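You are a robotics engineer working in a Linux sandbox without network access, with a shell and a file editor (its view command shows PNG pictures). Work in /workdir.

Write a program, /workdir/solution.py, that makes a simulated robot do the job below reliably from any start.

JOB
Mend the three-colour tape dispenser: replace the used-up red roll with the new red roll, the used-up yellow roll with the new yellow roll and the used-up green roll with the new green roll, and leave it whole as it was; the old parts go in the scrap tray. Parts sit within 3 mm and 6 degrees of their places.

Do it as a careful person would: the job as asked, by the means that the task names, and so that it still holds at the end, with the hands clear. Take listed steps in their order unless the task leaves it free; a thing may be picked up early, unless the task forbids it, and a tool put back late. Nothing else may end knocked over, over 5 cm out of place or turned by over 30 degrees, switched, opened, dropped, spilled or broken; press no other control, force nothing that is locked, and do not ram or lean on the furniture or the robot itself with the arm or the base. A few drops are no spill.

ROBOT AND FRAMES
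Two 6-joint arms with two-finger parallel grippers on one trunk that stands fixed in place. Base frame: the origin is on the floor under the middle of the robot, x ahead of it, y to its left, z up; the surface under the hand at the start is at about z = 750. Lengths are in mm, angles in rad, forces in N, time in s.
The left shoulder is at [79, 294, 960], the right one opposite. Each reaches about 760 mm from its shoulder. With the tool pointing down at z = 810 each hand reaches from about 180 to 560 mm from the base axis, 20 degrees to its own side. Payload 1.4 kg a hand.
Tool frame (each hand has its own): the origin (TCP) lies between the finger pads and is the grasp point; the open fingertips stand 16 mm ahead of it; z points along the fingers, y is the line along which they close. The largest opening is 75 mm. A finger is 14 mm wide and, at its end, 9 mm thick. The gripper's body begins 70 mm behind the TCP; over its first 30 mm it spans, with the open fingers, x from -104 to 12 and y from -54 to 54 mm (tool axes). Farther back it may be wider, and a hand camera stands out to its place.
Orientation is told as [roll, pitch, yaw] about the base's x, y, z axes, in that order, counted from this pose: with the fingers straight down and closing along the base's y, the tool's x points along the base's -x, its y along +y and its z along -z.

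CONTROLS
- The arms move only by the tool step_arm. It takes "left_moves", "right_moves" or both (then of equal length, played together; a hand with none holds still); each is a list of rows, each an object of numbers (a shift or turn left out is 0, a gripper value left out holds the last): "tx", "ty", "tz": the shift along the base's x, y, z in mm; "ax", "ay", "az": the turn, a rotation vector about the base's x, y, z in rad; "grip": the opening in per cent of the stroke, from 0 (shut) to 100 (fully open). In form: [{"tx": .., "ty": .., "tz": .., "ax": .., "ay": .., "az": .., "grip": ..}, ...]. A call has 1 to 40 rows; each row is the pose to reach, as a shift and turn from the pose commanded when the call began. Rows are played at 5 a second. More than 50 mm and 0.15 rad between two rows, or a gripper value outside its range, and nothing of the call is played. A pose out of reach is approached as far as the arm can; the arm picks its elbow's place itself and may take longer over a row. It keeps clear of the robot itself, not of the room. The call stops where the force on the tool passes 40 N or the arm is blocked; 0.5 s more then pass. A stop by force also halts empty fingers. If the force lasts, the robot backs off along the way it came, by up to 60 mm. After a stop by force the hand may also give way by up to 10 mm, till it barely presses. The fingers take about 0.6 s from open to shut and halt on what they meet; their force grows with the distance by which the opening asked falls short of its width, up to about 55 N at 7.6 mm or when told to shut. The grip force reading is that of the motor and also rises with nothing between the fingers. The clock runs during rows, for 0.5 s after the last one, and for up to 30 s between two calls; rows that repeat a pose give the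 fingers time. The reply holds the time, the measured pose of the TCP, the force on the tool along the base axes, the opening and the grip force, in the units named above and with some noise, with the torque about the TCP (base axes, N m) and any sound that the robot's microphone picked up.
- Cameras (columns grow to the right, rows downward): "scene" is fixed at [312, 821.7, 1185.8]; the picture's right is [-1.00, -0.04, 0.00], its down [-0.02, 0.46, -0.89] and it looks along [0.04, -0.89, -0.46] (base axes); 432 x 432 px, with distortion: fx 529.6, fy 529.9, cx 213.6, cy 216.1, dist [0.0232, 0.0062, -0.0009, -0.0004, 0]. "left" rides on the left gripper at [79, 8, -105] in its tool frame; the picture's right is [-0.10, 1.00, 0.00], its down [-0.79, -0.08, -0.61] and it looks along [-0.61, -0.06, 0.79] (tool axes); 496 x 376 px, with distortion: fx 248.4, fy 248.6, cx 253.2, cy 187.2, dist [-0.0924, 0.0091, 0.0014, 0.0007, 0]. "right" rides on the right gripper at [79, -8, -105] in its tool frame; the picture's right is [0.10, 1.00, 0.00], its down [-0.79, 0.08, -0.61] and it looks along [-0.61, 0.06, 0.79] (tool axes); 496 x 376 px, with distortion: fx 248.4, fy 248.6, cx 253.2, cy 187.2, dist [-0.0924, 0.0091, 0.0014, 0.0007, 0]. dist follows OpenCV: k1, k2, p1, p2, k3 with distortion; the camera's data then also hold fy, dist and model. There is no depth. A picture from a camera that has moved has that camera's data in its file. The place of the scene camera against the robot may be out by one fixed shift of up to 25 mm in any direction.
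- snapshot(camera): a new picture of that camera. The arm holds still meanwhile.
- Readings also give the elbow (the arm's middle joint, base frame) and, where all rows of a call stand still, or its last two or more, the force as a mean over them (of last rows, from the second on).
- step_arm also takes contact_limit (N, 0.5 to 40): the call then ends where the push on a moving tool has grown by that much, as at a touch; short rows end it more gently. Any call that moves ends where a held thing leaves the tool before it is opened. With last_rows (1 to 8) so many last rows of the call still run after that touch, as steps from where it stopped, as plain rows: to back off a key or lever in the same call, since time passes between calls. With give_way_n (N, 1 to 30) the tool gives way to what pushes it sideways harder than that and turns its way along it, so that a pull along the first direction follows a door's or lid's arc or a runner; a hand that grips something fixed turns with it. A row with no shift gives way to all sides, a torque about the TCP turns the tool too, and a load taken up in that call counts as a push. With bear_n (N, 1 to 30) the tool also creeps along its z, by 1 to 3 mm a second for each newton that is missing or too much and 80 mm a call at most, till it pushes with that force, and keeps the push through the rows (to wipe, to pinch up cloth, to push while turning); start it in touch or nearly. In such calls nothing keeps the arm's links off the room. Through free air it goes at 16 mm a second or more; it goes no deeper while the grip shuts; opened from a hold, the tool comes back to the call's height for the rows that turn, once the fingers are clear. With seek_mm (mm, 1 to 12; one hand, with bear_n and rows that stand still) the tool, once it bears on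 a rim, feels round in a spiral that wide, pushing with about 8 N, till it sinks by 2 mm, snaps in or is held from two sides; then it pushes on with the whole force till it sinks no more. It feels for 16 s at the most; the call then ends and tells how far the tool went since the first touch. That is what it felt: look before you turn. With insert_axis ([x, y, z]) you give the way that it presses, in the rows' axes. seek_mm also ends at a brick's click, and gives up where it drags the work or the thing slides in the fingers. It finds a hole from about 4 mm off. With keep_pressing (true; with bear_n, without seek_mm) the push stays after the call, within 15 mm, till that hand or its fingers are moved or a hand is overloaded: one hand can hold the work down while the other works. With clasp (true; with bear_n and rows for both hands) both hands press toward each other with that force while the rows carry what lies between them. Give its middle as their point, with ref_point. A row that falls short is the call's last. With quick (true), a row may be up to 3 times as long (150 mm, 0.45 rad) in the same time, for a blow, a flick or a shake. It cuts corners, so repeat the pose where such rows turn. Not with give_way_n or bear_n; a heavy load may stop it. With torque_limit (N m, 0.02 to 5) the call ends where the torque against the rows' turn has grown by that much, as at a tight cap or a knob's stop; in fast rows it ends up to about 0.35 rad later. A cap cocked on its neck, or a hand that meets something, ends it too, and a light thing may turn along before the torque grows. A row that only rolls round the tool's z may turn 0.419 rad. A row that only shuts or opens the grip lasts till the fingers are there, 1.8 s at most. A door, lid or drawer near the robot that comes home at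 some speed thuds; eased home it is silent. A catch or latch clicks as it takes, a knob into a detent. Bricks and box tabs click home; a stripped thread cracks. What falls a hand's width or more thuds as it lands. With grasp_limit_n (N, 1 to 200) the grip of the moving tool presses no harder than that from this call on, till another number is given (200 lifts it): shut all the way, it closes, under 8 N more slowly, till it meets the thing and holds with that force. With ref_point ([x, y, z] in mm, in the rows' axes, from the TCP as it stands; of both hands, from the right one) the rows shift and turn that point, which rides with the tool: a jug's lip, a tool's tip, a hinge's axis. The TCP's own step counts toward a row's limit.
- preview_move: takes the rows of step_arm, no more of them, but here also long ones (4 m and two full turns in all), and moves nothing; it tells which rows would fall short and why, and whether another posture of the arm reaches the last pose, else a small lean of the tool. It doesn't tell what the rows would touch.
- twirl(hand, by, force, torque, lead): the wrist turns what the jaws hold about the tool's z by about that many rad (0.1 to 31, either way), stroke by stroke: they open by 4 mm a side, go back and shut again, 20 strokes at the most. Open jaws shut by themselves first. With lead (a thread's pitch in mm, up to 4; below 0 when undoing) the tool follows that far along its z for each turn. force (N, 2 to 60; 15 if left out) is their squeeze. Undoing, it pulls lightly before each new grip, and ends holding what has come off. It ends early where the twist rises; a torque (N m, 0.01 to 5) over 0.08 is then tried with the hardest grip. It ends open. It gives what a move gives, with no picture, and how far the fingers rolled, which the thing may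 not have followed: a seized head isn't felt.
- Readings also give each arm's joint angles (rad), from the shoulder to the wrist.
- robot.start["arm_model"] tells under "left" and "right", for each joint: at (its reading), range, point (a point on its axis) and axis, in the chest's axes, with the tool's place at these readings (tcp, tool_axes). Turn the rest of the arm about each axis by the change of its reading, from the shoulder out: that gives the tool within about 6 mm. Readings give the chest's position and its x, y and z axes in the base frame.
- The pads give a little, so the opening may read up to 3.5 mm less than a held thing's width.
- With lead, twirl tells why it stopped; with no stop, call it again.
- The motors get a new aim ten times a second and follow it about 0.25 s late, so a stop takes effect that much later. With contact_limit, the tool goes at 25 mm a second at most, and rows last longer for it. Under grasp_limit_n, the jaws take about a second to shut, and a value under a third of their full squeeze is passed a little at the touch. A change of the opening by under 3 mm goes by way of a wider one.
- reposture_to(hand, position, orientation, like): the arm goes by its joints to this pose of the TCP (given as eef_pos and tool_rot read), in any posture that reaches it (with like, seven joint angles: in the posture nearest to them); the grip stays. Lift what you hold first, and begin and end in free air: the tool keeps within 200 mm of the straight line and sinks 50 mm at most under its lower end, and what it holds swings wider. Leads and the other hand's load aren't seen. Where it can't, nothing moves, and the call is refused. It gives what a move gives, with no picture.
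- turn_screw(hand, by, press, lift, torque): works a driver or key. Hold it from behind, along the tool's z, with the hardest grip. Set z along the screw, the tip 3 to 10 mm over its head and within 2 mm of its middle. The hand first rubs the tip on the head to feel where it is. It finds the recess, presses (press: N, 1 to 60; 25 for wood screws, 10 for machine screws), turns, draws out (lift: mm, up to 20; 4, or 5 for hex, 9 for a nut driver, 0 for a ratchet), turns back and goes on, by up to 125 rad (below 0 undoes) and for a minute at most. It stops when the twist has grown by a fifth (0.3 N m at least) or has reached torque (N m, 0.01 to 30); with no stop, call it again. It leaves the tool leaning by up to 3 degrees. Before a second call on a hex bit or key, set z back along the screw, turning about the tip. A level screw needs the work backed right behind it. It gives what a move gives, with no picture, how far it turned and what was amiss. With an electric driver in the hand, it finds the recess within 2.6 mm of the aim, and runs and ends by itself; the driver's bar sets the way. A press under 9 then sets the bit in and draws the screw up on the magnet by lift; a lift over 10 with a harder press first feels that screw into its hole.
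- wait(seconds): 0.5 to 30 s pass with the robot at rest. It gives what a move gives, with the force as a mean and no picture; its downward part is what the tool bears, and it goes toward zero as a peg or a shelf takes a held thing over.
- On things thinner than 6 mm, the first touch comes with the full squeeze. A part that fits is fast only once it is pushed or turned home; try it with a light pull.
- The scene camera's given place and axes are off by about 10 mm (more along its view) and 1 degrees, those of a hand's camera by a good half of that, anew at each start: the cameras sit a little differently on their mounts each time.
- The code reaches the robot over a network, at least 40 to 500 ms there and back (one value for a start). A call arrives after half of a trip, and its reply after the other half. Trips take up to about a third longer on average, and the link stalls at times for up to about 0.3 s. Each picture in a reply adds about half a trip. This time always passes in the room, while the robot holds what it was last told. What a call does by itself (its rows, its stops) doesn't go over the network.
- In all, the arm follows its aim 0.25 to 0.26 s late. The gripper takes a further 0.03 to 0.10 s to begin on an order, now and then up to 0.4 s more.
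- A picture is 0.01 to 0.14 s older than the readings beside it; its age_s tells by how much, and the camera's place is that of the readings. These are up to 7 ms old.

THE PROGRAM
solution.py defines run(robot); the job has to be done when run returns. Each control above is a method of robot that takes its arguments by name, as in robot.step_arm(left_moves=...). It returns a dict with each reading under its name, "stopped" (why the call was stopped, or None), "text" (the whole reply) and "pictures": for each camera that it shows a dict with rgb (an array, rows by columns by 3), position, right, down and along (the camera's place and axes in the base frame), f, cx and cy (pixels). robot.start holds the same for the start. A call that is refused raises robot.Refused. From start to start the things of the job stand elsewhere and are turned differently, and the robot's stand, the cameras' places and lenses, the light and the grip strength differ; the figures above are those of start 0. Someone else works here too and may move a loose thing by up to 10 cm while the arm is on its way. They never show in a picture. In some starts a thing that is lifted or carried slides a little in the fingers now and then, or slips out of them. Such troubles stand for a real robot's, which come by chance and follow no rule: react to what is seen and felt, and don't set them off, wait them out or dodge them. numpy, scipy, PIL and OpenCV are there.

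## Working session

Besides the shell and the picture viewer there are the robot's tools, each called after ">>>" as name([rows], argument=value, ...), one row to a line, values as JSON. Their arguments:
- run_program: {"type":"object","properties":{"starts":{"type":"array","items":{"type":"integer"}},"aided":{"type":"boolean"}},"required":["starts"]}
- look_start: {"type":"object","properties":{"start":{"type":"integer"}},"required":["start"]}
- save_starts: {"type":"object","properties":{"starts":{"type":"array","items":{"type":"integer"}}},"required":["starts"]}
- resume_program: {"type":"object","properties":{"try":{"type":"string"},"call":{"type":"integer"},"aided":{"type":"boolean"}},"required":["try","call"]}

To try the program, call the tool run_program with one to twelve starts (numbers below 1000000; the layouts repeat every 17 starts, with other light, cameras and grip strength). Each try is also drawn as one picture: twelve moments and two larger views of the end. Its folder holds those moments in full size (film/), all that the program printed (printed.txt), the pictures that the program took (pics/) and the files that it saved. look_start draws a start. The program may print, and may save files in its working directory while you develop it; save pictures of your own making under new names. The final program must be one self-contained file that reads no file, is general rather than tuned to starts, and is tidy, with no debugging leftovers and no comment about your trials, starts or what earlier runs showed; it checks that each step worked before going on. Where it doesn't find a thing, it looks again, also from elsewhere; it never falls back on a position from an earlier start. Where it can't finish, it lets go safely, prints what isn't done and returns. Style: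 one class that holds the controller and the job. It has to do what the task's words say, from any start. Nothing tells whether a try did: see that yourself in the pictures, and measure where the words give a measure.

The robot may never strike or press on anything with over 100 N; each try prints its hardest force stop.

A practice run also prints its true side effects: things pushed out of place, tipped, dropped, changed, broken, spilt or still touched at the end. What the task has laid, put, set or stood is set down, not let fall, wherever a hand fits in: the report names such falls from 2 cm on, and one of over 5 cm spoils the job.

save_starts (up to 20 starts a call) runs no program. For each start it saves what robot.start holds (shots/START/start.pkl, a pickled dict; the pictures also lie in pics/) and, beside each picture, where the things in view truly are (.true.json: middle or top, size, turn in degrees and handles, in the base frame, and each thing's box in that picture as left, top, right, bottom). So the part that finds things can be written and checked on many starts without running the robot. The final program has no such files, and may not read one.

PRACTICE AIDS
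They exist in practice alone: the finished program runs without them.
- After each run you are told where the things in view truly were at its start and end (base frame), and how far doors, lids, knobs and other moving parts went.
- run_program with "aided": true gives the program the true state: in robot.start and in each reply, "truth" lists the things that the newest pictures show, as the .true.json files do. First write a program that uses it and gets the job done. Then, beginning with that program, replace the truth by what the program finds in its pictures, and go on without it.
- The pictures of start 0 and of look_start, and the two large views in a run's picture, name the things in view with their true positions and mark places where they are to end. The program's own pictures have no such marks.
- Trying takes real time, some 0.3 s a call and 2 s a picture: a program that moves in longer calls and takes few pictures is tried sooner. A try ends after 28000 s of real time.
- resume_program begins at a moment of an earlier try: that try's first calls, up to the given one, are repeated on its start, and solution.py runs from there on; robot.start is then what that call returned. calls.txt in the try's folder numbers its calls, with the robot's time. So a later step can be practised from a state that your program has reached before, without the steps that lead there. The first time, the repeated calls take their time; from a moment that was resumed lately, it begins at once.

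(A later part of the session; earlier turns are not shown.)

```bash
cd /workdir; ./V 35 191:577 584 592 605 612 616 629 645 664 684; ./H 35:191 "ribbed spindle" 2>/dev/null | tail -15
```

```text
0..1 [450, 88, 795] -87.0 90 | 1..1 [457, 35, 795] -87.0 90 | 1..1 [464, -19, 795] -87.0 90 | 1..2 [450, 88, 795] -87.0 90 | 2..2 [457, 35, 795] -87.0 90 | 2..2 [464, -19, 795] -87.0 90 | 2..3 [450, 88, 795] -87.0 90 | 3..3 [457, 35, 795] -87.0 90 | 3..3 [464, -19, 795] -87.0 90 | 3..4 [450, 88, 795] -87.0 90 | 4..4 [457, 35, 795] -87.0 90 | 4..4 [464, -19, 795] -87.0 90 | 4..5 [450, 88, 795] -87.0 90 | 5..5 [457, 35, 795] -87.0 90 | 5..5 [464, -19, 795] -87.0 90 | 5..6 [450, 88, 795] -87.0 90 | 6..6 [457, 35, 795] -87.0 90 | 6..6 [464, -19, 795] -87.0 90 | 6..7 [450, 88, 795] -87.0 90 | 7..7 [457, 35, 795] -87.0 90 | 7..7 [464, -19, 795] -87.0 90 | 7..8 [450, 88, 795] -87.0 90 | 8..8 [457, 35, 795] -87.0 90 | 8..8 [464, -19, 795] -87.0 90 | 8..9 [450, 88, 795] -87.0 90 | 9..9 [457, 35, 795] -87.0 90 | 9..9 [464, -19, 795] -87.0 90 | 9..10 [450, 88, 795] -87.0 90 | 10..10 [457, 35, 795] -87.0 90 | 10..10 [464, -19, 795] -87.0 90 | 10..11 [450, 88, 795] -87.0 90 | 11..11 [457, 35, 795] -87.0 90 | 11..11 [464, -19, 795] -87.0 90 | 11..12 [450, 88, 795] -87.0 90 | 12..12 [457, 35, 795] -87.0 90 | 12..12 [464, -19, 795] -87.0 90 | 12..13 [450, 88, 795] -87.0 90 | 13..13 [457, 35, 795] -87.0 90 | 13..13 [464, -19, 795] -87.0 90 | 13..14 [450, 88, 795] -87.0 90 | 14..14 [457, 35, 795] -87.0 90 | 14..14 [464, -19, 795] -87.0 90 | 14..15 [450, 88, 795] -87.0 90 | 15..15 [457, 35, 795] -87.0 90 | 15..15 [464, -19, 795] -87.0 90 | 15..16 [450, 88, 795] -87.0 90 | 16..16 [457, 35, 795] -87.0 90 | 16..16 [464, -19, 795] -87.0 90 | 16..17 [450, 88, 795] -87.0 90 | 17..17 [457, 35, 795] -87.0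 90 | 17..17 [464, -19, 795] -87.0 90 | 17..18 [450, 88, 795] -87.0 90 | 18..18 [457, 35, 795] -87.0 90 | 18..18 [464, -19, 795] -87.0 90 | 18..19 [450, 88, 795] -87.0 90 | 19..19 [457, 35, 795] -87.0 90 | 19..19 [464, -19, 795] -87.0 90 | 19..20 [450, 88, 795] -87.0 90 | 20..20 [457, 35, 795] -87.0 90 | 20..20 [464, -19, 795] -87.0 90 | 20..21 [450, 88, 795] -87.0 90 | 21..21 [457, 35, 795] -87.0 90 | 21..21 [464, -19, 795] -87.0 90 | 21..22 [450, 88, 795] -87.0 90 | 22..22 [457, 35, 795] -87.0 90 | 22..22 [464, -19, 795] -87.0 90 | 22..23 [450, 88, 795] -87.0 90 | 23..23 [457, 35, 795] -87.0 90 | 23..23 [464, -19, 795] -87.0 90 | 23..24 [450, 88, 795] -87.0 90 | 24..24 [457, 35, 795] -87.0 90 | 24..24 [464, -19, 795] -87.0 90 | 24..25 [450, 88, 795] -87.0 90 | 25..25 [457, 35, 795] -87.0 90 | 25..25 [464, -19, 795] -87.0 90 | 25..26 [450, 88, 795] -87.0 90 | 26..26 [457, 35, 795] -87.0 90 | 26..26 [464, -19, 795] -87.0 90 | 26..27 [450, 88, 795] -87.0 90 | 27..27 [457, 35, 795] -87.0 90 | 27..27 [464, -19, 795] -87.0 90 | 27..28 [450, 88, 795] -87.0 90 | 28..28 [457, 35, 795] -87.0 90 | 28..28 [464, -19, 795] -87.0 90 | 28..29 [450, 88, 795] -87.0 90 | 29..29 [457, 35, 795] -87.0 90 | 29..29 [464, -19, 795] -87.0 90 | 29..30 [450, 88, 795] -87.0 90 | 30..30 [457, 35, 795] -87.0 90 | 30..30 [464, -19, 795] -87.0 90 | 30..31 [450, 88, 795] -87.0 90 | 31..31 [457, 35, 795] -87.0 90 | 31..31 [464, -19, 795] -87.0 90 | 31..32 [450, 88, 795] -87.0 90 | 32..32 [457, 35, 795] -87.0 90 | 32..32 [464, -19, 795] -87.0 90 | 32..33 [450, 88, 795] -87.0 90 | 33..33 [457, 35, 795] -87.0 90 | 33..33 [464, -19, 795] -87.0 90 | 33..34 [450, 88, 795] -87.0 90 | 34..34 [457, 35, 795] -87.0 90 | 34..34 [464, -19, 795] -87.0 90 | 34..35 [450, 88, 795] -87.0 90 | 35..35 [457, 35, 795] -87.0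 90 | 35..35 [464, -19, 795] -87.0 90 | 35..36 [450, 88, 795] -87.0 90 | 36..36 [457, 35, 795] -87.0 90 | 36..36 [464, -19, 795] -87.0 90 | 36..37 [450, 88, 795] -87.0 90 | 37..37 [457, 35, 795] -87.0 90 | 37..37 [464, -19, 795] -87.0 90 | 37..38 [450, 88, 795] -87.0 90 | 38..38 [457, 35, 795] -87.0 90 | 38..38 [464, -19, 795] -87.0 90 | 38..39 [450, 88, 795] -87.0 90 | 39..39 [457, 35, 795] -87.0 90 | 39..39 [464, -19, 795] -87.0 90 | 39..40 [450, 88, 795] -87.0 90 | 40..40 [457, 35, 795] -87.0 90 | 40..40 [464, -19, 795] -87.0 90 | 40..41 [450, 88, 795] -87.0 90 | 41..41 [457, 35, 795] -87.0 90 | 41..41 [464, -19, 795] -87.0 90 | 41..42 [450, 88, 795] -87.0 90 | 42..42 [457, 35, 795] -87.0 90 | 42..42 [464, -19, 795] -87.0 90 | 42..43 [450, 88, 795] -87.0 90 | 43..43 [457, 35, 795] -87.0 90 | 43..43 [464, -19, 795] -87.0 90 | 43..44 [450, 88, 795] -87.0 90 | 44..44 [457, 35, 795] -87.0 90 | 44..44 [464, -19, 795] -87.0 90 | 44..45 [450, 88, 795] -87.0 90 | 45..45 [457, 35, 795] -87.0 90 | 45..45 [464, -19, 795] -87.0 90 | 45..46 [450, 88, 795] -87.0 90 | 46..46 [457, 35, 795] -87.0 90 | 46..46 [464, -19, 795] -87.0 90 | 46..47 [450, 88, 795] -87.0 90 | 47..47 [457, 35, 795] -87.0 90 | 47..47 [464, -19, 795] -87.0 90 | 47..48 [450, 88, 795] -87.0 90 | 48..48 [457, 35, 795] -87.0 90 | 48..48 [464, -19, 795] -87.0 90 | 48..49 [450, 88, 795] -87.0 90 | 49..49 [457, 35, 795] -87.0 90 | 49..49 [464, -19, 795] -87.0 90 | 49..50 [450, 88, 795] -87.0 90 | 50..50 [457, 35, 795] -87.0 90 | 50..50 [464, -19, 795] -87.0 90 | 50..51 [450, 88, 795] -87.0 90 | 51..51 [457, 35, 795] -87.0 90 | 51..51 [464, -19, 795] -87.0 90 | 51..52 [450, 88, 795] -4.0 90 | 52..52 [457, 35, 795] -89.0 90 | 52..52 [464, -19, 795] -89.0 90 | 52..53 [444, 90, 836] 158.0 91 | 53..53 [457, 35, 795] -86.0 90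 | 53..53 [464, -19, 795] -86.0 90 | 53..54 [444, 90, 836] 159.0 91 | 54..54 [457, 35, 795] -86.0 90 | 54..54 [464, -19, 795] -86.0 90 | 54..55 [356, 103, 895] -146.0 114 | 55..55 [457, 35, 795] -86.0 90 | 55..55 [464, -19, 795] -86.0 90 | 55..56 [331, 102, 908] -111.0 147 | 56..56 [457, 35, 795] -86.0 90 | 56..56 [464, -19, 795] -86.0 90 | 56..57 [331, 102, 908] -111.0 147 | 57..57 [457, 35, 795] -86.0 90 | 57..57 [464, -19, 795] -86.0 90 | 57..58 [331, 103, 908] -110.0 147 | 58..58 [457, 35, 795] -86.0 90 | 58..58 [464, -19, 795] -86.0 90 | 58..59 [331, 103, 908] -110.0 147 | 59..59 [457, 35, 795] -86.0 90 | 59..59 [464, -19, 795] -86.0 90 | 59..60 [331, 103, 908] -110.0 147 | 60..60 [457, 35, 795] -86.0 90 | 60..60 [464, -19, 795] -86.0 90 | 60..61 [331, 103, 908] -110.0 147 | 61..61 [457, 35, 795] -86.0 90 | 61..61 [464, -19, 795] -86.0 90 | 61..62 [331, 103, 908] -110.0 147 | 62..62 [457, 35, 795] -86.0 90 | 62..62 [464, -19, 795] -86.0 90 | 62..63 [331, 103, 908] -110.0 147 | 63..63 [457, 35, 795] -86.0 90 | 63..63 [464, -19, 795] -86.0 90 | 63..64 [331, 103, 908] -110.0 147 | 64..64 [457, 35, 795] -86.0 90 | 64..64 [464, -19, 795] -86.0 90 | 64..65 [331, 103, 908] -110.0 147 | 65..65 [457, 35, 795] -86.0 90 | 65..65 [464, -19, 795] -86.0 90 | 65..66 [331, 103, 908] -110.0 147 | 66..66 [457, 35, 795] -86.0 90 | 66..66 [464, -19, 795] -86.0 90 | 66..67 [331, 103, 908] -110.0 147 | 67..67 [457, 35, 795] -86.0 90 | 67..67 [464, -19, 795] -86.0 90 | 67..68 [331, 103, 908] -110.0 147 | 68..68 [457, 35, 795] -86.0 90 | 68..68 [464, -19, 795] -86.0 90 | 68..69 [332, 103, 907] -110.0 148 | 69..69 [457, 35, 795] -86.0 90 | 69..69 [464, -19, 795] -86.0 90 | 69..70 [332, 103, 907] -110.0 148 | 70..70 [457, 35, 795] -86.0 90 | 70..70 [464, -19, 795] -86.0 90 | 70..71 [331, 92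, 924] -111.0 148 | 71..71 [457, 35, 795] -86.0 90 | 71..71 [464, -19, 795] -86.0 90 | 71..72 [329, 70, 958] -110.0 148 | 72..72 [457, 35, 795] -86.0 90 | 72..72 [464, -19, 795] -86.0 90 | 72..73 [329, 70, 958] -110.0 148 | 73..73 [457, 35, 795] -86.0 90 | 73..73 [464, -19, 795] -86.0 90 | 73..74 [296, -407, 966] -102.0 174 | 74..74 [457, 35, 795] -86.0 90 | 74..74 [464, -19, 795] -86.0 90 | 74..75 [295, -407, 966] -102.0 174 | 75..75 [457, 35, 795] -86.0 90 | 75..75 [464, -19, 795] -86.0 90 | 75..76 [295, -407, 966] -102.0 174 | 76..76 [457, 35, 795] -86.0 90 | 76..76 [464, -19, 795] -86.0 90 | 76..77 [295, -407, 966] -102.0 174 | 77..77 [457, 35, 795] -86.0 90 | 77..77 [464, -19, 795] -86.0 90 | 77..78 [295, -407, 966] -102.0 174 | 78..78 [457, 35, 795] -86.0 90 | 78..78 [464, -19, 795] -86.0 90 | 78..79 [295, -407, 966] -102.0 174 | 79..79 [457, 35, 795] -86.0 90 | 79..79 [464, -19, 795] -86.0 90 | 79..80 [295, -407, 966] -102.0 174 | 80..80 [457, 35, 795] -86.0 90 | 80..80 [464, -19, 795] -86.0 90 | 80..81 [295, -407, 966] -102.0 174 | 81..81 [457, 35, 795] -86.0 90 | 81..81 [464, -19, 795] -86.0 90 | 81..82 [295, -407, 966] -102.0 174 | 82..82 [457, 35, 795] -86.0 90 | 82..82 [464, -19, 795] -86.0 90 | 82..83 [295, -407, 966] -102.0 174 | 83..83 [457, 35, 795] -86.0 90 | 83..83 [464, -19, 795] -86.0 90 | 83..84 [295, -407, 966] -102.0 174 | 84..84 [457, 35, 795] -86.0 90 | 84..84 [464, -19, 795] -86.0 90 | 84..85 [305, -58, 825] -37.0 179 | 85..85 [457, 35, 795] -86.0 90 | 85..85 [464, -19, 795] -86.0 90 | 85..86 [305, -58, 825] -37.0 179 | 86..86 [457, 35, 795] -86.0 90 | 86..86 [464, -19, 795] -86.0 90 | 86..87 [305, -60, 812] -37.0 179 | 87..87 [457, 35, 795] -86.0 90 | 87..87 [464, -19, 795] -86.0 90 | 87..88 [304, -60, 803] -37.0 179 | 88..88 [457, 35, 795] -86.0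 90 | 88..88 [464, -19, 795] -86.0 90 | 88..89 [304, -60, 803] -37.0 179 | 89..89 [457, 35, 795] -86.0 90 | 89..89 [464, -19, 795] -86.0 90 | 89..90 [305, -59, 800] -37.0 180 | 90..90 [457, 35, 795] -86.0 90 | 90..90 [464, -19, 795] -86.0 90 | 90..91 [305, -59, 798] -37.0 180 | 91..91 [457, 35, 795] -86.0 90 | 91..91 [464, -19, 795] -86.0 90 | 91..92 [304, -60, 794] -37.0 179 | 92..92 [457, 35, 795] -86.0 90 | 92..92 [464, -19, 795] -86.0 90 | 92..93 [304, -60, 791] -37.0 179 | 93..93 [457, 35, 795] -86.0 90 | 93..93 [464, -19, 795] -86.0 90 | 93..94 [304, -60, 788] -37.0 179 | 94..94 [457, 35, 795] -86.0 90 | 94..94 [464, -19, 795] -86.0 90 | 94..95 [305, -59, 781] -37.0 179 | 95..95 [457, 35, 795] -86.0 90 | 95..95 [464, -19, 795] -86.0 90 | 95..96 [305, -60, 776] -37.0 180 | 96..96 [457, 35, 795] -86.0 90 | 96..96 [464, -19, 795] -86.0 90 | 96..97 [305, -60, 774] -37.0 179 | 97..97 [457, 35, 795] -86.0 90 | 97..97 [464, -19, 795] -86.0 90 | 97..98 [305, -60, 774] -37.0 179 | 98..98 [457, 35, 795] -86.0 90 | 98..98 [464, -19, 795] -86.0 90 | 98..99 [305, -60, 774] -37.0 179 | 99..99 [457, 35, 795] -86.0 90 | 99..99 [464, -19, 795] -86.0 90 | 99..100 [305, -60, 774] -37.0 179 | 100..100 [457, 35, 795] -86.0 90 | 100..100 [464, -19, 795] -86.0 90 | 100..101 [305, -60, 774] -37.0 179 | 101..101 [457, 35, 795] -86.0 90 | 101..101 [464, -19, 795] -86.0 90 | 101..102 [305, -60, 774] -37.0 179 | 102..102 [457, 35, 795] -86.0 90 | 102..102 [464, -19, 795] -86.0 90 | 102..103 [305, -60, 774] -37.0 179 | 103..103 [457, 35, 795] -86.0 90 | 103..103 [464, -19, 795] -86.0 90 | 103..104 [305, -60, 774] -37.0 179 | 104..104 [457, 35, 795] -86.0 90 | 104..104 [464, -19, 795] -86.0 90 | 104..105 [302, -58, 774] -37.0 177 | 105..105 [457, 35, 795] -86.0 90 | 105..105 [464, -19, 795] -86.0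 90 | 105..106 [301, -61, 806] -38.0 179 | 106..106 [457, 35, 795] -86.0 90 | 106..106 [464, -19, 795] -86.0 90 | 106..107 [301, -61, 806] -38.0 179 | 107..107 [457, 35, 795] -86.0 90 | 107..107 [464, -19, 795] -86.0 90 | 107..108 [321, 110, 772] -53.0 154 | 108..108 [457, 35, 795] -86.0 90 | 108..108 [464, -19, 795] -85.0 90 | 108..109 [321, 110, 772] -53.0 154 | 109..109 [457, 35, 795] -86.0 90 | 109..109 [464, -19, 795] -85.0 90 | 109..110 [321, 110, 772] -53.0 154 | 110..110 [457, 35, 795] -86.0 90 | 110..110 [464, -19, 795] -85.0 90 | 110..111 [321, 110, 772] -53.0 154 | 111..111 [457, 35, 795] -86.0 90 | 111..111 [464, -19, 795] -85.0 90 | 111..112 [321, 110, 772] -53.0 154 | 112..112 [457, 35, 795] -86.0 90 | 112..112 [464, -19, 795] -85.0 90 | 112..113 [321, 110, 772] -53.0 154 | 113..113 [457, 35, 795] -86.0 90 | 113..113 [464, -19, 795] -85.0 90 | 113..114 [321, 110, 772] -53.0 154 | 114..114 [457, 35, 795] -86.0 90 | 114..114 [464, -19, 795] -85.0 90 | 114..115 [321, 110, 772] -53.0 154 | 115..115 [457, 35, 795] -86.0 90 | 115..115 [464, -19, 795] -85.0 90 | 115..116 [321, 110, 772] -53.0 154 | 116..116 [457, 35, 795] -86.0 90 | 116..116 [464, -19, 795] -85.0 90 | 116..117 [321, 110, 772] -53.0 154 | 117..117 [457, 35, 795] -86.0 90 | 117..117 [464, -19, 795] -85.0 90 | 117..118 [321, 110, 772] -53.0 154 | 118..118 [457, 35, 795] -86.0 90 | 118..118 [464, -19, 795] -85.0 90 | 118..119 [321, 110, 772] -53.0 154 | 119..119 [457, 35, 795] -86.0 90 | 119..119 [464, -19, 795] -85.0 90 | 119..120 [321, 110, 772] -53.0 154 | 120..120 [457, 35, 795] -86.0 90 | 120..120 [464, -19, 795] -85.0 90 | 120..121 [321, 110, 772] -53.0 154 | 121..121 [457, 35, 795] -86.0 90 | 121..121 [464, -19, 795] -85.0 90 | 121..122 [321, 110, 772] -53.0 154 | 122..122 [457, 35, 795] -86.0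 90 | 122..122 [464, -19, 795] -85.0 90 | 122..123 [321, 110, 772] -53.0 154 | 123..123 [457, 35, 795] -86.0 90 | 123..123 [464, -19, 795] -85.0 90 | 123..124 [319, 107, 773] -53.0 158 | 124..124 [457, 35, 795] -85.0 90 | 124..124 [464, -19, 795] -85.0 90 | 124..125 [319, 104, 810] -52.0 162 | 125..125 [457, 35, 795] -85.0 90 | 125..125 [464, -19, 795] -85.0 90 | 125..126 [319, 104, 810] -52.0 162 | 126..126 [457, 35, 795] -85.0 90 | 126..126 [464, -19, 795] -85.0 90 | 126..127 [327, 107, 905] -67.0 150 | 127..127 [457, 35, 795] -85.0 90 | 127..127 [464, -19, 795] -85.0 90 | 127..128 [327, 107, 905] -67.0 150 | 128..128 [457, 35, 795] -85.0 90 | 128..128 [464, -19, 795] -85.0 90 | 128..129 [327, 107, 905] -67.0 150 | 129..129 [457, 35, 795] -85.0 90 | 129..129 [464, -19, 795] -85.0 90 | 129..130 [327, 107, 905] -67.0 150 | 130..130 [457, 35, 795] -85.0 90 | 130..130 [464, -19, 795] -85.0 90 | 130..131 [327, 107, 905] -67.0 150 | 131..131 [457, 35, 795] -85.0 90 | 131..131 [464, -19, 795] -85.0 90 | 131..132 [327, 107, 905] -67.0 150 | 132..132 [457, 35, 795] -85.0 90 | 132..132 [464, -19, 795] -85.0 90 | 132..133 [327, 107, 905] -67.0 150 | 133..133 [457, 35, 795] -85.0 90 | 133..133 [464, -19, 795] -85.0 90 | 133..134 [327, 107, 905] -67.0 150 | 134..134 [457, 35, 795] -85.0 90 | 134..134 [464, -19, 795] -85.0 90 | 134..135 [327, 106, 905] -67.0 150 | 135..135 [457, 35, 795] -85.0 90 | 135..135 [464, -19, 795] -85.0 90 | 135..136 [327, 106, 905] -67.0 150 | 136..136 [457, 35, 795] -85.0 90 | 136..136 [464, -19, 795] -85.0 90 | 136..137 [327, 106, 905] -67.0 150 | 137..137 [457, 35, 795] -85.0 90 | 137..137 [464, -19, 795] -85.0 90 | 137..138 [325, 106, 904] -67.0 151 | 138..138 [457, 35, 795] -85.0 90 | 138..138 [464, -19, 795] -85.0 90 | 138..139 [326, 106, 904] -67.0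 150 | 139..139 [457, 35, 795] -85.0 90 | 139..139 [464, -19, 795] -85.0 90 | 139..140 [327, 106, 904] -67.0 150 | 140..140 [457, 35, 795] -85.0 90 | 140..140 [464, -19, 795] -85.0 90 | 140..141 [327, 106, 904] -67.0 150 | 141..141 [457, 35, 795] -85.0 90 | 141..141 [464, -19, 795] -85.0 90 | 141..142 [325, 106, 903] -66.0 150 | 142..142 [457, 35, 795] -85.0 90 | 142..142 [464, -19, 795] -85.0 90 | 142..143 [325, 106, 903] -66.0 150 | 143..143 [457, 35, 795] -85.0 90 | 143..143 [464, -19, 795] -85.0 90 | 143..144 [325, 106, 903] -66.0 150 | 144..144 [457, 35, 795] -85.0 90 | 144..144 [464, -19, 795] -85.0 90 | 144..145 [325, 106, 903] -66.0 150 | 145..145 [457, 35, 795] -85.0 90 | 145..145 [464, -19, 795] -85.0 90 | 145..146 [325, 106, 903] -66.0 150 | 146..146 [457, 35, 795] < truncated 59727 characters >..706 [457, 35, 795] 8.0 90 | 706..706 [351, 135, 769] 46.0 0 | 706..707 [450, 89, 795] -173.0 90 | 707..707 [457, 35, 795] 8.0 90 | 707..707 [351, 135, 769] 46.0 0 | 707..708 [450, 89, 795] -173.0 90 | 708..708 [457, 35, 795] 8.0 90 | 708..708 [351, 135, 769] 46.0 0 | 708..709 [450, 89, 795] -173.0 90 | 709..709 [457, 35, 795] 8.0 90 | 709..709 [351, 135, 769] 46.0 0 | 709..710 [450, 89, 795] -173.0 90 | 710..710 [457, 35, 795] 8.0 90 | 710..710 [351, 135, 769] 46.0 0 | 710..711 [450, 89, 795] -173.0 90 | 711..711 [457, 35, 795] 8.0 90 | 711..711 [351, 135, 769] 46.0 0 | 711..712 [450, 89, 795] -173.0 90 | 712..712 [457, 35, 795] 8.0 90 | 712..712 [351, 135, 769] 46.0 0 | 712..713 [450, 89, 795] -173.0 90 | 713..713 [457, 35, 795] 8.0 90 | 713..713 [351, 135, 769] 46.0 0 | 713..714 [450, 89, 795] -173.0 90 | 714..714 [457, 35, 795] 8.0 90 | 714..714 [351, 135, 769] 46.0 0 | 714..715 [450, 89, 795] -173.0 90 | 715..715 [457, 35, 795] 8.0 90 | 715..715 [351, 135, 769] 46.0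 0 | 715..716 [450, 89, 795] -173.0 90 | 716..716 [457, 35, 795] 8.0 90 | 716..716 [351, 135, 769] 46.0 0 | 716..717 [450, 89, 795] -173.0 90 | 717..717 [457, 35, 795] 8.0 90 | 717..717 [351, 135, 769] 46.0 0 | 717..718 [450, 89, 795] -173.0 90 | 718..718 [457, 35, 795] 8.0 90 | 718..718 [351, 135, 769] 46.0 0 | 718..719 [450, 89, 795] -173.0 90 | 719..719 [457, 35, 795] 8.0 90 | 719..719 [351, 135, 769] 46.0 0 | 719..720 [450, 89, 795] -173.0 90 | 720..720 [457, 35, 795] 8.0 90 | 720..720 [351, 135, 769] 46.0 0 | 720..721 [450, 89, 795] -173.0 90 | 721..721 [457, 35, 795] 8.0 90 | 721..721 [351, 135, 769] 46.0 0 | 721..722 [450, 89, 795] -173.0 90 | 722..722 [457, 35, 795] 8.0 90 | 722..722 [351, 135, 769] 46.0 0 | 722..723 [450, 89, 795] -173.0 90 | 723..723 [457, 35, 795] 8.0 90 | 723..723 [351, 135, 769] 46.0 0 | 723..724 [450, 89, 795] -173.0 90 | 724..724 [457, 35, 795] 8.0 90 | 724..724 [351, 135, 769] 46.0 0 | 724..725 [450, 89, 795] -173.0 90 | 725..725 [457, 35, 795] 8.0 90 | 725..725 [351, 135, 769] 46.0 0 | 725..726 [450, 89, 795] -173.0 90 | 726..726 [457, 35, 795] 8.0 90 | 726..726 [351, 135, 769] 46.0 0 | 726..727 [450, 89, 795] -173.0 90 | 727..727 [457, 35, 795] 8.0 90 | 727..727 [351, 135, 769] 46.0 0 | 727..728 [450, 89, 795] -173.0 90 | 728..728 [457, 35, 795] 8.0 90 | 728..728 [351, 135, 769] 46.0 0 | 728..729 [450, 89, 795] -173.0 90 | 729..729 [457, 35, 795] 8.0 90 | 729..729 [351, 135, 769] 46.0 0 | 729..730 [450, 89, 795] -173.0 90 | 730..730 [457, 35, 795] 8.0 90 | 730..730 [351, 135, 769] 46.0 0 | 730..731 [450, 89, 795] -173.0 90 | 731..731 [457, 35, 795] 8.0 90 | 731..731 [351, 135, 769] 46.0 0 | 731..732 [450, 89, 795] -173.0 90 | 732..732 [457, 35, 795] 8.0 90 | 732..732 [351, 135, 769] 46.0 0 | 732..733 [450, 89, 795] -173.0 90 | 733..733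 [457, 35, 795] 8.0 90 | 733..733 [351, 135, 769] 46.0 0 | 733..734 [450, 89, 795] -173.0 90 | 734..734 [457, 35, 795] 8.0 90 | 734..734 [351, 135, 769] 46.0 0 | 734..735 [450, 89, 795] -173.0 90 | 735..735 [457, 35, 795] 8.0 90 | 735..735 [351, 135, 769] 46.0 0 | 735..736 [450, 89, 795] -173.0 90 | 736..736 [457, 35, 795] 8.0 90 | 736..736 [351, 135, 769] 46.0 0 | 736..737 [450, 89, 795] -173.0 90 | 737..737 [457, 35, 795] 8.0 90 | 737..737 [351, 135, 769] 46.0 0 | 737..738 [450, 89, 795] -173.0 90 | 738..738 [457, 35, 795] 8.0 90 | 738..738 [351, 135, 769] 46.0 0 | 738..739 [450, 89, 795] -173.0 90 | 739..739 [457, 35, 795] 8.0 90 | 739..739 [351, 135, 769] 46.0 0 | 739..740 [450, 89, 795] -173.0 90 | 740..740 [457, 35, 795] 8.0 90 | 740..740 [351, 135, 769] 46.0 0 | 740..741 [450, 89, 795] -173.0 90 | 741..741 [457, 35, 795] 8.0 90 | 741..741 [351, 135, 769] 46.0 0 | 741..742 [450, 89, 795] -173.0 90 | 742..742 [457, 35, 795] 8.0 90 | 742..742 [351, 135, 769] 46.0 0 | 742..743 [450, 89, 795] -173.0 90 | 743..743 [457, 35, 795] 8.0 90 | 743..743 [351, 135, 769] 46.0 0 | 743..744 [450, 89, 795] -173.0 90 | 744..744 [457, 35, 795] 8.0 90 | 744..744 [351, 135, 769] 46.0 0 | 744..745 [450, 89, 795] -173.0 90 | 745..745 [457, 35, 795] 8.0 90 | 745..745 [351, 135, 769] 46.0 0 | 745..746 [450, 89, 795] -173.0 90 | 746..746 [457, 35, 795] 8.0 90 | 746..746 [351, 135, 769] 46.0 0 | 746..747 [450, 89, 795] -173.0 90 | 747..747 [457, 35, 795] 8.0 90 | 747..747 [351, 135, 769] 46.0 0 | 747..748 [450, 89, 795] -173.0 90 | 748..748 [457, 35, 795] 8.0 90 | 748..748 [351, 135, 769] 46.0 0 | 748..749 [450, 89, 795] -173.0 90 | 749..749 [457, 35, 795] 8.0 90 | 749..749 [351, 135, 769] 46.0 0 | 749..750 [450, 89, 795] -173.0 90 | 750..750 [457, 35, 795] 8.0 90 | 750..750 [351, 135, 769]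 46.0 0 | 750..751 [450, 89, 795] -173.0 90 | 751..751 [457, 35, 795] 8.0 90 | 751..751 [351, 135, 769] 46.0 0 | 751..752 [450, 89, 795] -173.0 90 | 752..752 [457, 35, 795] 8.0 90 | 752..752 [351, 135, 769] 46.0 0 | 752..753 [450, 89, 795] -173.0 90 | 753..753 [457, 35, 795] 8.0 90 | 753..753 [351, 135, 769] 46.0 0 | 753..754 [450, 89, 795] -173.0 90 | 754..754 [457, 35, 795] 8.0 90 | 754..754 [351, 135, 769] 46.0 0 | 754..755 [450, 89, 795] -173.0 90 | 755..755 [457, 35, 795] 8.0 90 | 755..755 [351, 135, 769] 46.0 0 | 755..756 [450, 89, 795] -173.0 90 | 756..756 [457, 35, 795] 8.0 90 | 756..756 [351, 135, 769] 46.0 0 | 756..757 [450, 89, 795] -173.0 90 | 757..757 [457, 35, 795] 8.0 90 | 757..757 [351, 135, 769] 46.0 0 | 757..758 [450, 89, 795] -173.0 90 | 758..758 [457, 35, 795] 8.0 90 | 758..758 [351, 135, 769] 46.0 0 | 758..759 [450, 89, 795] -173.0 90 | 759..759 [457, 35, 795] 8.0 90 | 759..759 [351, 135, 769] 46.0 0 | 759..760 [450, 89, 795] -173.0 90 | 760..760 [457, 35, 795] 8.0 90 | 760..760 [351, 135, 769] 46.0 0 | 760..761 [450, 89, 795] -173.0 90 | 761..761 [457, 35, 795] 8.0 90 | 761..761 [351, 135, 769] 46.0 0 | 761..762 [450, 89, 795] -173.0 90 | 762..762 [457, 35, 795] 8.0 90 | 762..762 [351, 135, 769] 46.0 0 | 762..763 [450, 89, 795] -173.0 90 | 763..763 [457, 35, 795] 8.0 90 | 763..763 [351, 135, 769] 46.0 0 | 763..764 [450, 89, 795] -173.0 90 | 764..764 [457, 35, 795] 8.0 90 | 764..764 [351, 135, 769] 46.0 0 | 764..765 [450, 89, 795] -173.0 90 | 765..765 [457, 35, 795] 8.0 90 | 765..765 [351, 135, 769] 46.0 0 | 765..766 [450, 89, 795] -173.0 90 | 766..766 [457, 35, 795] 8.0 90 | 766..766 [351, 135, 769] 46.0 0 | 766..767 [450, 89, 795] -173.0 90 | 767..767 [457, 35, 795] 8.0 90 | 767..767 [351, 135, 769] 46.0 0 | 767..768 [450, 89, 795] -173.0 90 | 768..768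 [457, 35, 795] 8.0 90 | 768..768 [351, 135, 769] 46.0 0 | 768..769 [450, 89, 795] -173.0 90 | 769..769 [457, 35, 795] 8.0 90 | 769..769 [351, 135, 769] 46.0 0 | 769..770 [450, 89, 795] -173.0 90 | 770..770 [457, 35, 795] 8.0 90 | 770..770 [351, 135, 769] 46.0 0 | 770..771 [450, 89, 795] -173.0 90 | 771..771 [457, 35, 795] 8.0 90 | 771..771 [351, 135, 769] 46.0 0 | 771..772 [450, 89, 795] -173.0 90 | 772..772 [457, 35, 795] 8.0 90 | 772..772 [351, 135, 769] 46.0 0 | 772..773 [450, 89, 795] -173.0 90 | 773..773 [457, 35, 795] 8.0 90 | 773..773 [351, 135, 769] 46.0 0 | 773..774 [450, 89, 795] -173.0 90 | 774..774 [457, 35, 795] 8.0 90 | 774..774 [351, 135, 769] 46.0 0 | 774..775 [450, 89, 795] -173.0 90 | 775..775 [457, 35, 795] 8.0 90 | 775..775 [351, 135, 769] 46.0 0 | 775..776 [450, 89, 795] -173.0 90 | 776..776 [457, 35, 795] 8.0 90 | 776..776 [351, 135, 769] 46.0 0 | 776..777 [450, 89, 795] -173.0 90 | 777..777 [457, 35, 795] 8.0 90 | 777..777 [351, 135, 769] 46.0 0 | 777..778 [450, 89, 795] -173.0 90 | 778..778 [457, 35, 795] 8.0 90 | 778..778 [351, 135, 769] 46.0 0 | 778..779 [450, 89, 795] -173.0 90 | 779..779 [457, 35, 795] 8.0 90 | 779..779 [351, 135, 769] 46.0 0 | 779..780 [450, 89, 795] -173.0 90 | 780..780 [457, 35, 795] 8.0 90 | 780..780 [351, 135, 769] 46.0 0 | 780..781 [450, 89, 795] -173.0 90 | 781..781 [457, 35, 795] 8.0 90 | 781..781 [351, 135, 769] 46.0 0 | 781..782 [450, 89, 795] -173.0 90 | 782..782 [457, 35, 795] 8.0 90 | 782..782 [351, 135, 769] 46.0 0 | 782..783 [450, 89, 795] -173.0 90 | 783..783 [457, 35, 795] 8.0 90 | 783..783 [351, 135, 769] 46.0 0 | 783..784 [450, 89, 795] -173.0 90 | 784..784 [457, 35, 795] 8.0 90 | 784..784 [351, 135, 769] 46.0 0 | 784..785 [450, 89, 795] -173.0 90 | 785..785 [457, 35, 795] 8.0 90 | 785..785 [351, 135, 769]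 46.0 0 | 785..786 [450, 89, 795] -173.0 90 | 786..786 [457, 35, 795] 8.0 90 | 786..786 [351, 135, 769] 46.0 0 | 786..787 [450, 89, 795] -173.0 90 | 787..787 [457, 35, 795] 8.0 90 | 787..787 [351, 135, 769] 46.0 0 | 787..788 [450, 89, 795] -173.0 90 | 788..788 [457, 35, 795] 8.0 90 | 788..788 [351, 135, 769] 46.0 0 | 788..789 [450, 89, 795] -173.0 90 | 789..789 [457, 35, 795] 8.0 90 | 789..789 [351, 135, 769] 46.0 0 | 789..790 [450, 89, 795] -173.0 90 | 790..790 [457, 35, 795] 8.0 90 | 790..790 [351, 135, 769] 46.0 0 | 790..791 [450, 89, 795] -173.0 90 | 791..791 [457, 35, 795] 8.0 90 | 791..791 [351, 135, 769] 46.0 0 | 791..792 [450, 89, 795] -173.0 90 | 792..792 [457, 35, 795] 8.0 90 | 792..792 [351, 135, 769] 46.0 0 | 792..793 [450, 89, 795] -173.0 90 | 793..793 [457, 35, 795] 8.0 90 | 793..793 [351, 135, 769] 46.0 0 | 793..794 [450, 89, 795] -173.0 90 | 794..794 [457, 35, 795] 8.0 90 | 794..794 [351, 135, 769] 46.0 0 | 794..795 [450, 89, 795] -173.0 90 | 795..795 [457, 35, 795] 8.0 90 | 795..795 [351, 135, 769] 46.0 0 | 795..796 [450, 89, 795] -173.0 90 | 796..796 [457, 35, 795] 8.0 90 | 796..796 [351, 135, 769] 46.0 0 | 796..797 [450, 89, 795] -173.0 90 | 797..797 [457, 35, 795] 8.0 90 | 797..797 [351, 135, 769] 46.0 0 | 797..798 [450, 89, 795] -173.0 90 | 798..798 [457, 35, 795] 8.0 90 | 798..798 [351, 135, 769] 46.0 0 | 798..799 [450, 89, 795] -173.0 90 | 799..799 [457, 35, 795] 8.0 90 | 799..799 [351, 135, 769] 46.0 0 | 799..800 [450, 89, 795] -173.0 90 | 800..800 [457, 35, 795] 8.0 90 | 800..800 [351, 135, 769] 46.0 0 | 800..801 [450, 89, 795] -173.0 90 | 801..801 [457, 35, 795] 8.0 90 | 801..801 [351, 135, 769] 46.0 0 | 801..802 [450, 89, 795] -173.0 90 | 802..802 [457, 35, 795] 8.0 90 | 802..802 [351, 135, 769] 46.0 0 | 802..803 [450, 89, 795] -173.0 90 | 803..803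 [457, 35, 795] 8.0 90 | 803..803 [351, 135, 769] 46.0 0 | 803..804 [450, 89, 795] -173.0 90 | 804..804 [457, 35, 795] 8.0 90 | 804..804 [351, 135, 769] 46.0 0 | 804..805 [450, 89, 795] -173.0 90 | 805..805 [457, 35, 795] 8.0 90 | 805..805 [351, 135, 769] 46.0 0 | 805..806 [450, 89, 795] -173.0 90 | 806..806 [457, 35, 795] 8.0 90 | 806..806 [351, 135, 769] 46.0 0 | 806..807 [450, 89, 795] -173.0 90 | 807..807 [457, 35, 795] 8.0 90 | 807..807 [351, 135, 769] 46.0 0 | 807..808 [450, 89, 795] -173.0 90 | 808..808 [457, 35, 795] 8.0 90 | 808..808 [351, 135, 769] 46.0 0 | 808..809 [450, 89, 795] -173.0 90 | 809..809 [457, 35, 795] 8.0 90 | 809..809 [351, 135, 769] 46.0 0 | 809..810 [450, 89, 795] -173.0 90 | 810..810 [457, 35, 795] 8.0 90 | 810..810 [351, 135, 769] 46.0 0 | 810..811 [450, 89, 795] -173.0 90 | 811..811 [457, 35, 795] 8.0 90 | 811..811 [351, 135, 769] 46.0 0 | 811..812 [450, 89, 795] -173.0 90 | 812..812 [457, 35, 795] 8.0 90 | 812..812 [351, 135, 769] 46.0 0 | 812..813 [450, 89, 795] -173.0 90 | 813..813 [457, 35, 795] 8.0 90 | 813..813 [351, 135, 769] 46.0 0 | 813..814 [450, 89, 795] -173.0 90 | 814..814 [457, 35, 795] 8.0 90 | 814..814 [351, 135, 769] 46.0 0 | 814..815 [450, 89, 795] -173.0 90 | 815..815 [457, 35, 795] 8.0 90 | 815..815 [351, 135, 769] 46.0 0 | 815..816 [450, 89, 795] -173.0 90 | 816..816 [457, 35, 795] 8.0 90 | 816..816 [351, 135, 769] 46.0 0 | 816..817 [450, 89, 795] -173.0 90 | 817..817 [457, 35, 795] 8.0 90 | 817..817 [351, 135, 769] 46.0 0 | 817..818 [450, 89, 795] -173.0 90 | 818..818 [457, 35, 795] 8.0 90 | 818..818 [351, 135, 769] 46.0 0 | 818..819 [450, 89, 795] -173.0 90 | 819..819 [457, 35, 795] 8.0 90 | 819..819 [351, 135, 769] 46.0 0 | 819..820 [450, 89, 795] -173.0 90 | 820..820 [457, 35, 795] 8.0 90 | 820..820 [351, 135, 769]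 46.0 0 | 820..821 [450, 89, 795] -173.0 90 | 821..821 [457, 35, 795] 8.0 90 | 821..821 [351, 135, 769] 46.0 0 | 821..822 [450, 89, 795] -173.0 90 | 822..822 [457, 35, 795] 8.0 90 | 822..822 [351, 135, 769] 46.0 0 | 822..823 [450, 89, 795] -173.0 90 | 823..823 [457, 35, 795] 8.0 90 | 823..823 [351, 135, 769] 46.0 0 | 823..824 [450, 89, 795] -173.0 90 | 824..824 [457, 35, 795] 8.0 90 | 824..824 [351, 135, 769] 46.0 0 | 824..825 [450, 89, 795] -173.0 90 | 825..825 [457, 35, 795] 8.0 90 | 825..825 [351, 135, 769] 46.0 0 | 825..826 [450, 89, 795] -173.0 90 | 826..826 [457, 35, 795] 8.0 90 | 826..826 [351, 135, 769] 46.0 0 | 826..827 [450, 89, 795] -173.0 90 | 827..827 [457, 35, 795] 8.0 90 | 827..827 [351, 135, 769] 46.0 0 | 827..828 [450, 89, 795] -173.0 90 | 828..828 [457, 35, 795] 8.0 90 | 828..828 [351, 135, 769] 46.0 0 | 828..829 [450, 89, 795] -173.0 90 | 829..829 [457, 35, 795] 8.0 90 | 829..829 [351, 135, 769] 46.0 0 | 829..830 [450, 89, 795] -173.0 90 | 830..830 [457, 35, 795] 8.0 90 | 830..830 [351, 135, 769] 46.0 0 | 830..831 [450, 89, 795] -173.0 90 | 831..831 [457, 35, 795] 8.0 90 | 831..831 [351, 135, 769] 46.0 0 | 831..832 [450, 89, 795] -173.0 90 | 832..832 [457, 35, 795] 8.0 90 | 832..832 [351, 135, 769] 46.0 0 | 832..833 [450, 89, 795] -173.0 90 | 833..833 [457, 35, 795] 8.0 90 | 833..833 [351, 135, 769] 46.0 0 | 833..834 [450, 89, 795] -173.0 90 | 834..834 [457, 35, 795] 8.0 90 | 834..834 [351, 135, 769] 46.0 0 | 834..835 [450, 89, 795] -173.0 90 | 835..835 [457, 35, 795] 8.0 90 | 835..835 [351, 135, 769] 46.0 0 | 835..836 [450, 89, 795] -173.0 90 | 836..836 [457, 35, 795] 8.0 90 | 836..836 [351, 135, 769] 46.0 0 | 836..837 [450, 89, 795] -173.0 90 | 837..837 [457, 35, 795] 8.0 90 | 837..837 [351, 135, 769] 46.0 0 | 837..838 [450, 89, 795] -173.0 90 | 838..838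 [457, 35, 795] 8.0 90 | 838..838 [351, 135, 769] 46.0 0 | 838..839 [450, 89, 795] -173.0 90 | 839..839 [457, 35, 795] 8.0 90 | 839..839 [351, 135, 769] 46.0 0 | 839..840 [450, 89, 795] -173.0 90 | 840..840 [457, 35, 795] 8.0 90 | 840..840 [351, 135, 769] 46.0 0 | 840..841 [450, 89, 795] -173.0 90 | 841..841 [457, 35, 795] 8.0 90 | 841..841 [351, 135, 769] 46.0 0 | 841..842 [450, 89, 795] -173.0 90 | 842..842 [457, 35, 795] 8.0 90 | 842..842 [351, 135, 769] 46.0 0 | 842..843 [450, 89, 795] -173.0 90 | 843..843 [457, 35, 795] 8.0 90 | 843..843 [351, 135, 769] 46.0 0 | 843..844 [450, 89, 795] -173.0 90 | 844..844 [457, 35, 795] 8.0 90 | 844..844 [351, 135, 769] 46.0 0 | 844..845 [450, 89, 795] -173.0 90 | 845..845 [457, 35, 795] 8.0 90 | 845..845 [351, 135, 769] 46.0 0 | 845..846 [450, 89, 795] -173.0 90 | 846..846 [457, 35, 795] 8.0 90 | 846..846 [351, 135, 769] 46.0 0 | 846..847 [450, 89, 795] -173.0 90 | 847..847 [457, 35, 795] 8.0 90 | 847..847 [351, 135, 769] 46.0 0 | 847..848 [450, 89, 795] -173.0 90 | 848..848 [457, 35, 795] 8.0 90 | 848..848 [351, 135, 769] 46.0 0 | 848..849 [450, 89, 795] -173.0 90 | 849..849 [457, 35, 795] 8.0 90 | 849..849 [351, 135, 769] 46.0 0 | 849..850 [450, 89, 795] -173.0 90 | 850..850 [457, 35, 795] 8.0 90 | 850..850 [351, 135, 769] 46.0 0 | 850..851 [450, 89, 795] -173.0 90 | 851..851 [457, 35, 795] 8.0 90 | 851..851 [351, 135, 769] 46.0 0 | 
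```

View /workdir/v/m.jpg

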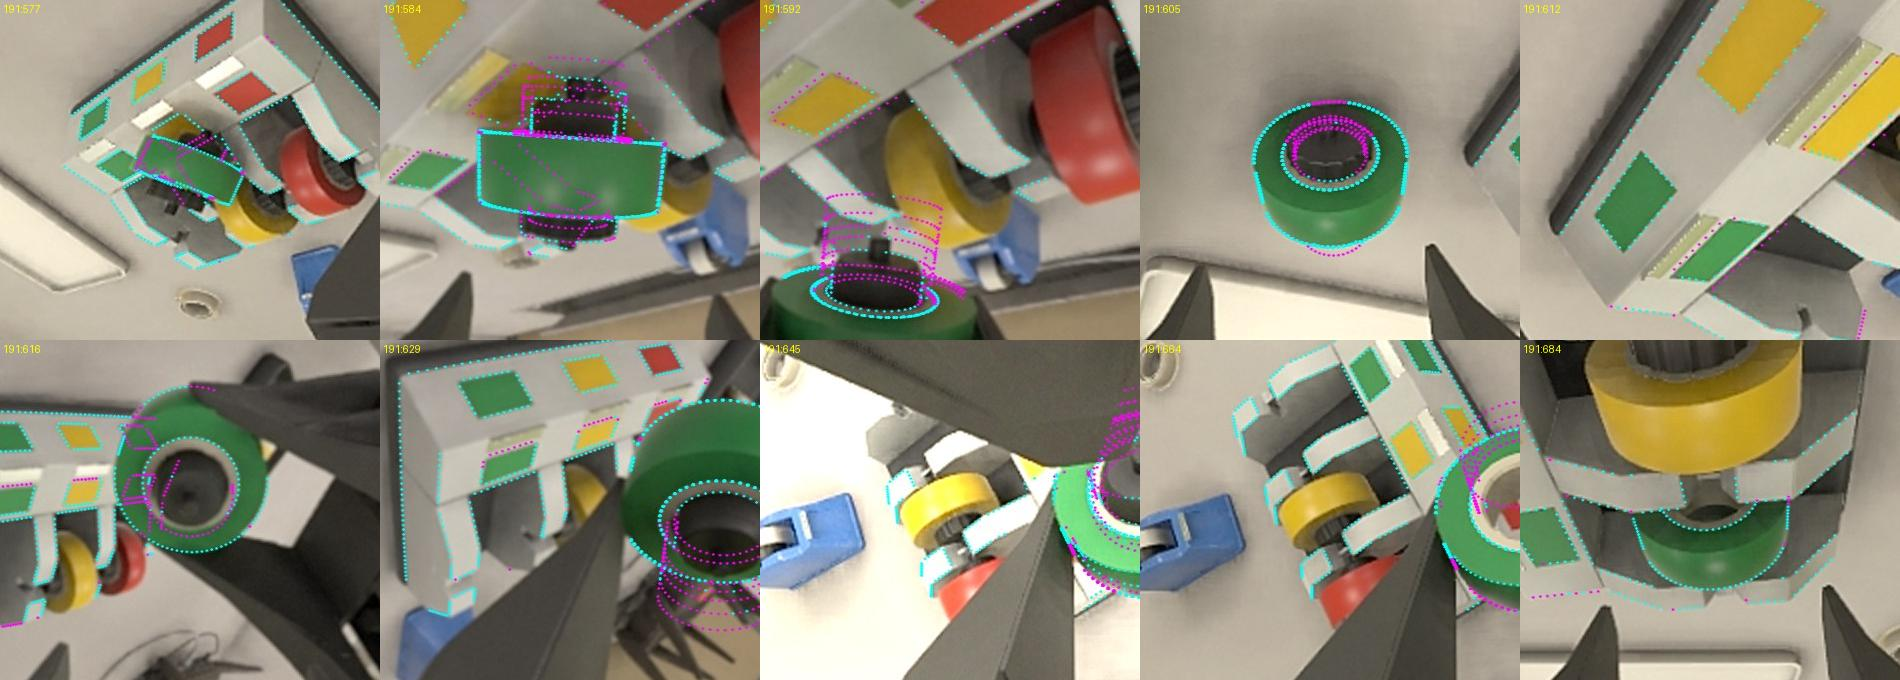

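```bash
cd /workdir; for s in 181 184 188; do ./S2 35:$s 26; done; grep -n "!!" runs/035_start192/log.txt | cut -c1-260 | head
```

```text
#### runs/035_start181
[40] == set_aside right
[109] DROP new red roll loose lift [ 501.1 -117.9 814.2]
[116] spot v116 new red roll FOUND [ 492.3 -121.1 757.2] ax[ -1 -1 100] sp None 0.89/170 paint 0.99
[116] RECOVER the spindle has fallen out of the new red roll
[122] spot v122 new red roll FOUND [ 493.2 -120.7 757.6] ax[ -1 -2 100] sp None 0.95/184 paint 0.99
[124] spot v124 new red roll FOUND [ 491.3 -123.4 758.6] ax[ 0 -1 100] sp None 0.88/172 paint 0.99
[127] spot v127 new red roll FOUND [ 490.2 -119.9 761.9] ax[ 0 4 100] sp None 0.80/158 paint 0.95
[203] RECOVER the spindle of the red roll is nowhere to be seen
[210] spot v210 new red roll FOUND [ 492.6 -122. 757.2] ax[ 0 0 100] sp None 0.87/167 paint 0.99
[212] spot v212 new red roll FOUND [ 491.7 -123.4 758.8] ax[ 0 -1 100] sp None 0.87/168 paint 0.99
[215] spot v215 new red roll FOUND [ 490.6 -120.3 761.9] ax[ 0 4 100] sp None 0.81/161 paint 0.95
[291] RECOVER the spindle of the red roll is nowhere to be seen
[321] == set_aside right
[392] DROP new yellow roll loose row 5/10 [378.4 17. 903.8]
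[399] spot v399 new yellow roll FOUND [370.9 15.4 759.5] ax[-6 15 99] sp 15.0 0.79/126 paint 0.97
[425] RECOVER the left hand closed to 54.7 mm at the new yellow roll
[594] RECOVER the spindle of the red roll is nowhere to be seen
[618] ABORT too many recoveries
[618] UNFINISHED
#### runs/035_start184
[34] == set_aside right
[51] DROP used-up red roll old lift [428.8 25.8 847. ]
[57] spot v57 used-up red roll FOUND [460.7 36.3 778.6] ax[-88 -48 3] sp 15.0 0.75/72 paint 0.96
[57] RECOVER the used-up red roll lies where neither hand can take it
[63] spot v63 used-up red roll FOUND [464.2 37.2 778.5] ax[88 48 -3] sp 0 0.84/97 paint 0.95
[63] RECOVER the used-up red roll lies where neither hand can take it
[69] spot v69 used-up red roll FOUND [464.7 36.6 777.8] ax[88 48 -2] sp 0 0.85/100 paint 0.95
[69] RECOVER the used-up red roll lies where neither hand can take it
[75] spot v75 used-up red roll FOUND [465.4 35.6 777.5] ax[88 48 -2] sp 0 0.85/99 paint 0.96
[75] RECOVER the used-up red roll lies where neither hand can take it
[81] spot v81 used-up red roll FOUND [465.3 35. 777.7] ax[88 48 -2] sp 0 0.83/97 paint 0.95
[81] RECOVER the used-up red roll lies where neither hand can take it
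[87] spot v87 used-up red roll FOUND [464.1 34.5 778.1] ax[88 48 -3] sp 0 0.81/95 paint 0.95
[87] RECOVER the used-up red roll lies where neither hand can take it
[103] == set_aside right
[128] state v128 used-up yellow roll 0->3 0.78/76 paint 0.89 (was 0.95 0.66)
[180] DROP new yellow roll loose row 13/14 [329.7 28. 914.1]
[187] spot v187 new yellow roll FOUND [263. 104.8 777. ] ax[ 85 -39 -36] sp 15.0 0.95/101 paint 0.96
[189] state v189 new yellow roll 15.0->None 0.97/191 paint 0.99 (was 0.99 0.87)
[189] RECOVER the spindle has fallen out of the new yellow roll
[220] == set_aside left
[231] spot v231 new yellow roll FOUND [303.1 61. 758.9] ax[ -1 -1 100] sp None 0.91/178 paint 0.99
[231] spot v231 spindle of the yellow roll FOUND [281.7 132.8 766.1] ax[ 67 -74 2] sp 0 0.92/68 paint 0.91
[240] RECOVER the left hand does not get hold of the spindle of the yellow roll
[260] RECOVER the right hand does not see the spindle of the yellow roll
[356] keeper right
#### runs/035_start188
[31] == set_aside right
[69] DROP used-up red roll core row 17/22 [451.7 143.1 902.5]
[90] spot v90 used-up red roll FOUND [447.4 193.6 767.5] ax[-93 36 2] sp None 0.77/126 paint 0.94
[162] == set_aside right
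[233] DROP new yellow roll loose row 8/10 [328.3 107.1 918.3]
[240] spot v240 new yellow roll FOUND [174.5 -4.6 770.6] ax[-48 88 0] sp None 0.88/143 paint 0.99
[240] RECOVER the spindle has fallen out of the new yellow roll
[244] RECOVER the new yellow roll lies where neither hand can take it
[251] spot v251 new yellow roll FOUND [179.6 5.4 770. ] ax[ 49 -87 0] sp None 0.75/117 paint 0.87
[254] spot v254 new yellow roll FOUND [176.2 -4. 771.2] ax[-49 87 1] sp None 0.85/139 paint 0.99
[254] RECOVER the new yellow roll lies where neither hand can take it
[261] spot v261 new yellow roll FOUND [178.4 4.2 770.7] ax[-49 87 0] sp None 0.77/118 paint 0.89
[264] spot v264 new yellow roll FOUND [175.3 -4. 771.1] ax[ 48 -88 0] sp None 0.82/133 paint 0.99
[264] RECOVER the new yellow roll lies where neither hand can take it
[271] spot v271 new yellow roll FOUND [178.4 3.4 770.9] ax[ 50 -87 0] sp None 0.76/119 paint 0.86
[274] spot v274 new yellow roll FOUND [175.9 -3.1 771.9] ax[ 49 -87 -1] sp None 0.82/133 paint 0.99
[274] RECOVER the new yellow roll lies where neither hand can take it
[281] spot v281 new yellow roll FOUND [178. 3.7 770.3] ax[ 49 -87 1] sp None 0.78/122 paint 0.90
[284] spot v284 new yellow roll FOUND [175.5 -4.1 770.7] ax[ 48 -88 -1] sp None 0.79/128 paint 0.99
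[284] RECOVER the new yellow roll lies where neither hand can take it
[291] spot v291 new yellow roll FOUND [178.6 3.7 770.4] ax[-49 87 0] sp None 0.76/114 paint 0.87
[294] spot v294 new yellow roll FOUND [175.8 -3.8 770.5] ax[-48 88 1] sp None 0.82/135 paint 0.99
[294] RECOVER the new yellow roll lies where neither hand can take it
[309] RECOVER the right hand does not get hold of the new green roll
[325] == set_aside right
[431] DROP new green roll fast row 9/25 [364.8 -39.3 910.8]
57:[51 t124] !! step_arm None ['heard: pop']
89:[88 t203] !! step_arm None ['heard: thud']
137:[133 t304] !! step_arm None ['heard: snap']
193:[201 t431] !! step_arm None ['heard: pop']
202:[207 t452] !! step_arm stopped in row 14 (left hand): the force on the tool passed its limit at 46 N (the readings are from after the stop); the commanded pose is now the measured one []
256:[269 t562] !! step_arm None ['heard: snap']
313:[339 t688] !! step_arm None ['heard: pop']
345:[376 t759] !! step_arm None ['heard: thud']
395:[422 t857] !! step_arm None ['heard: snap']
```

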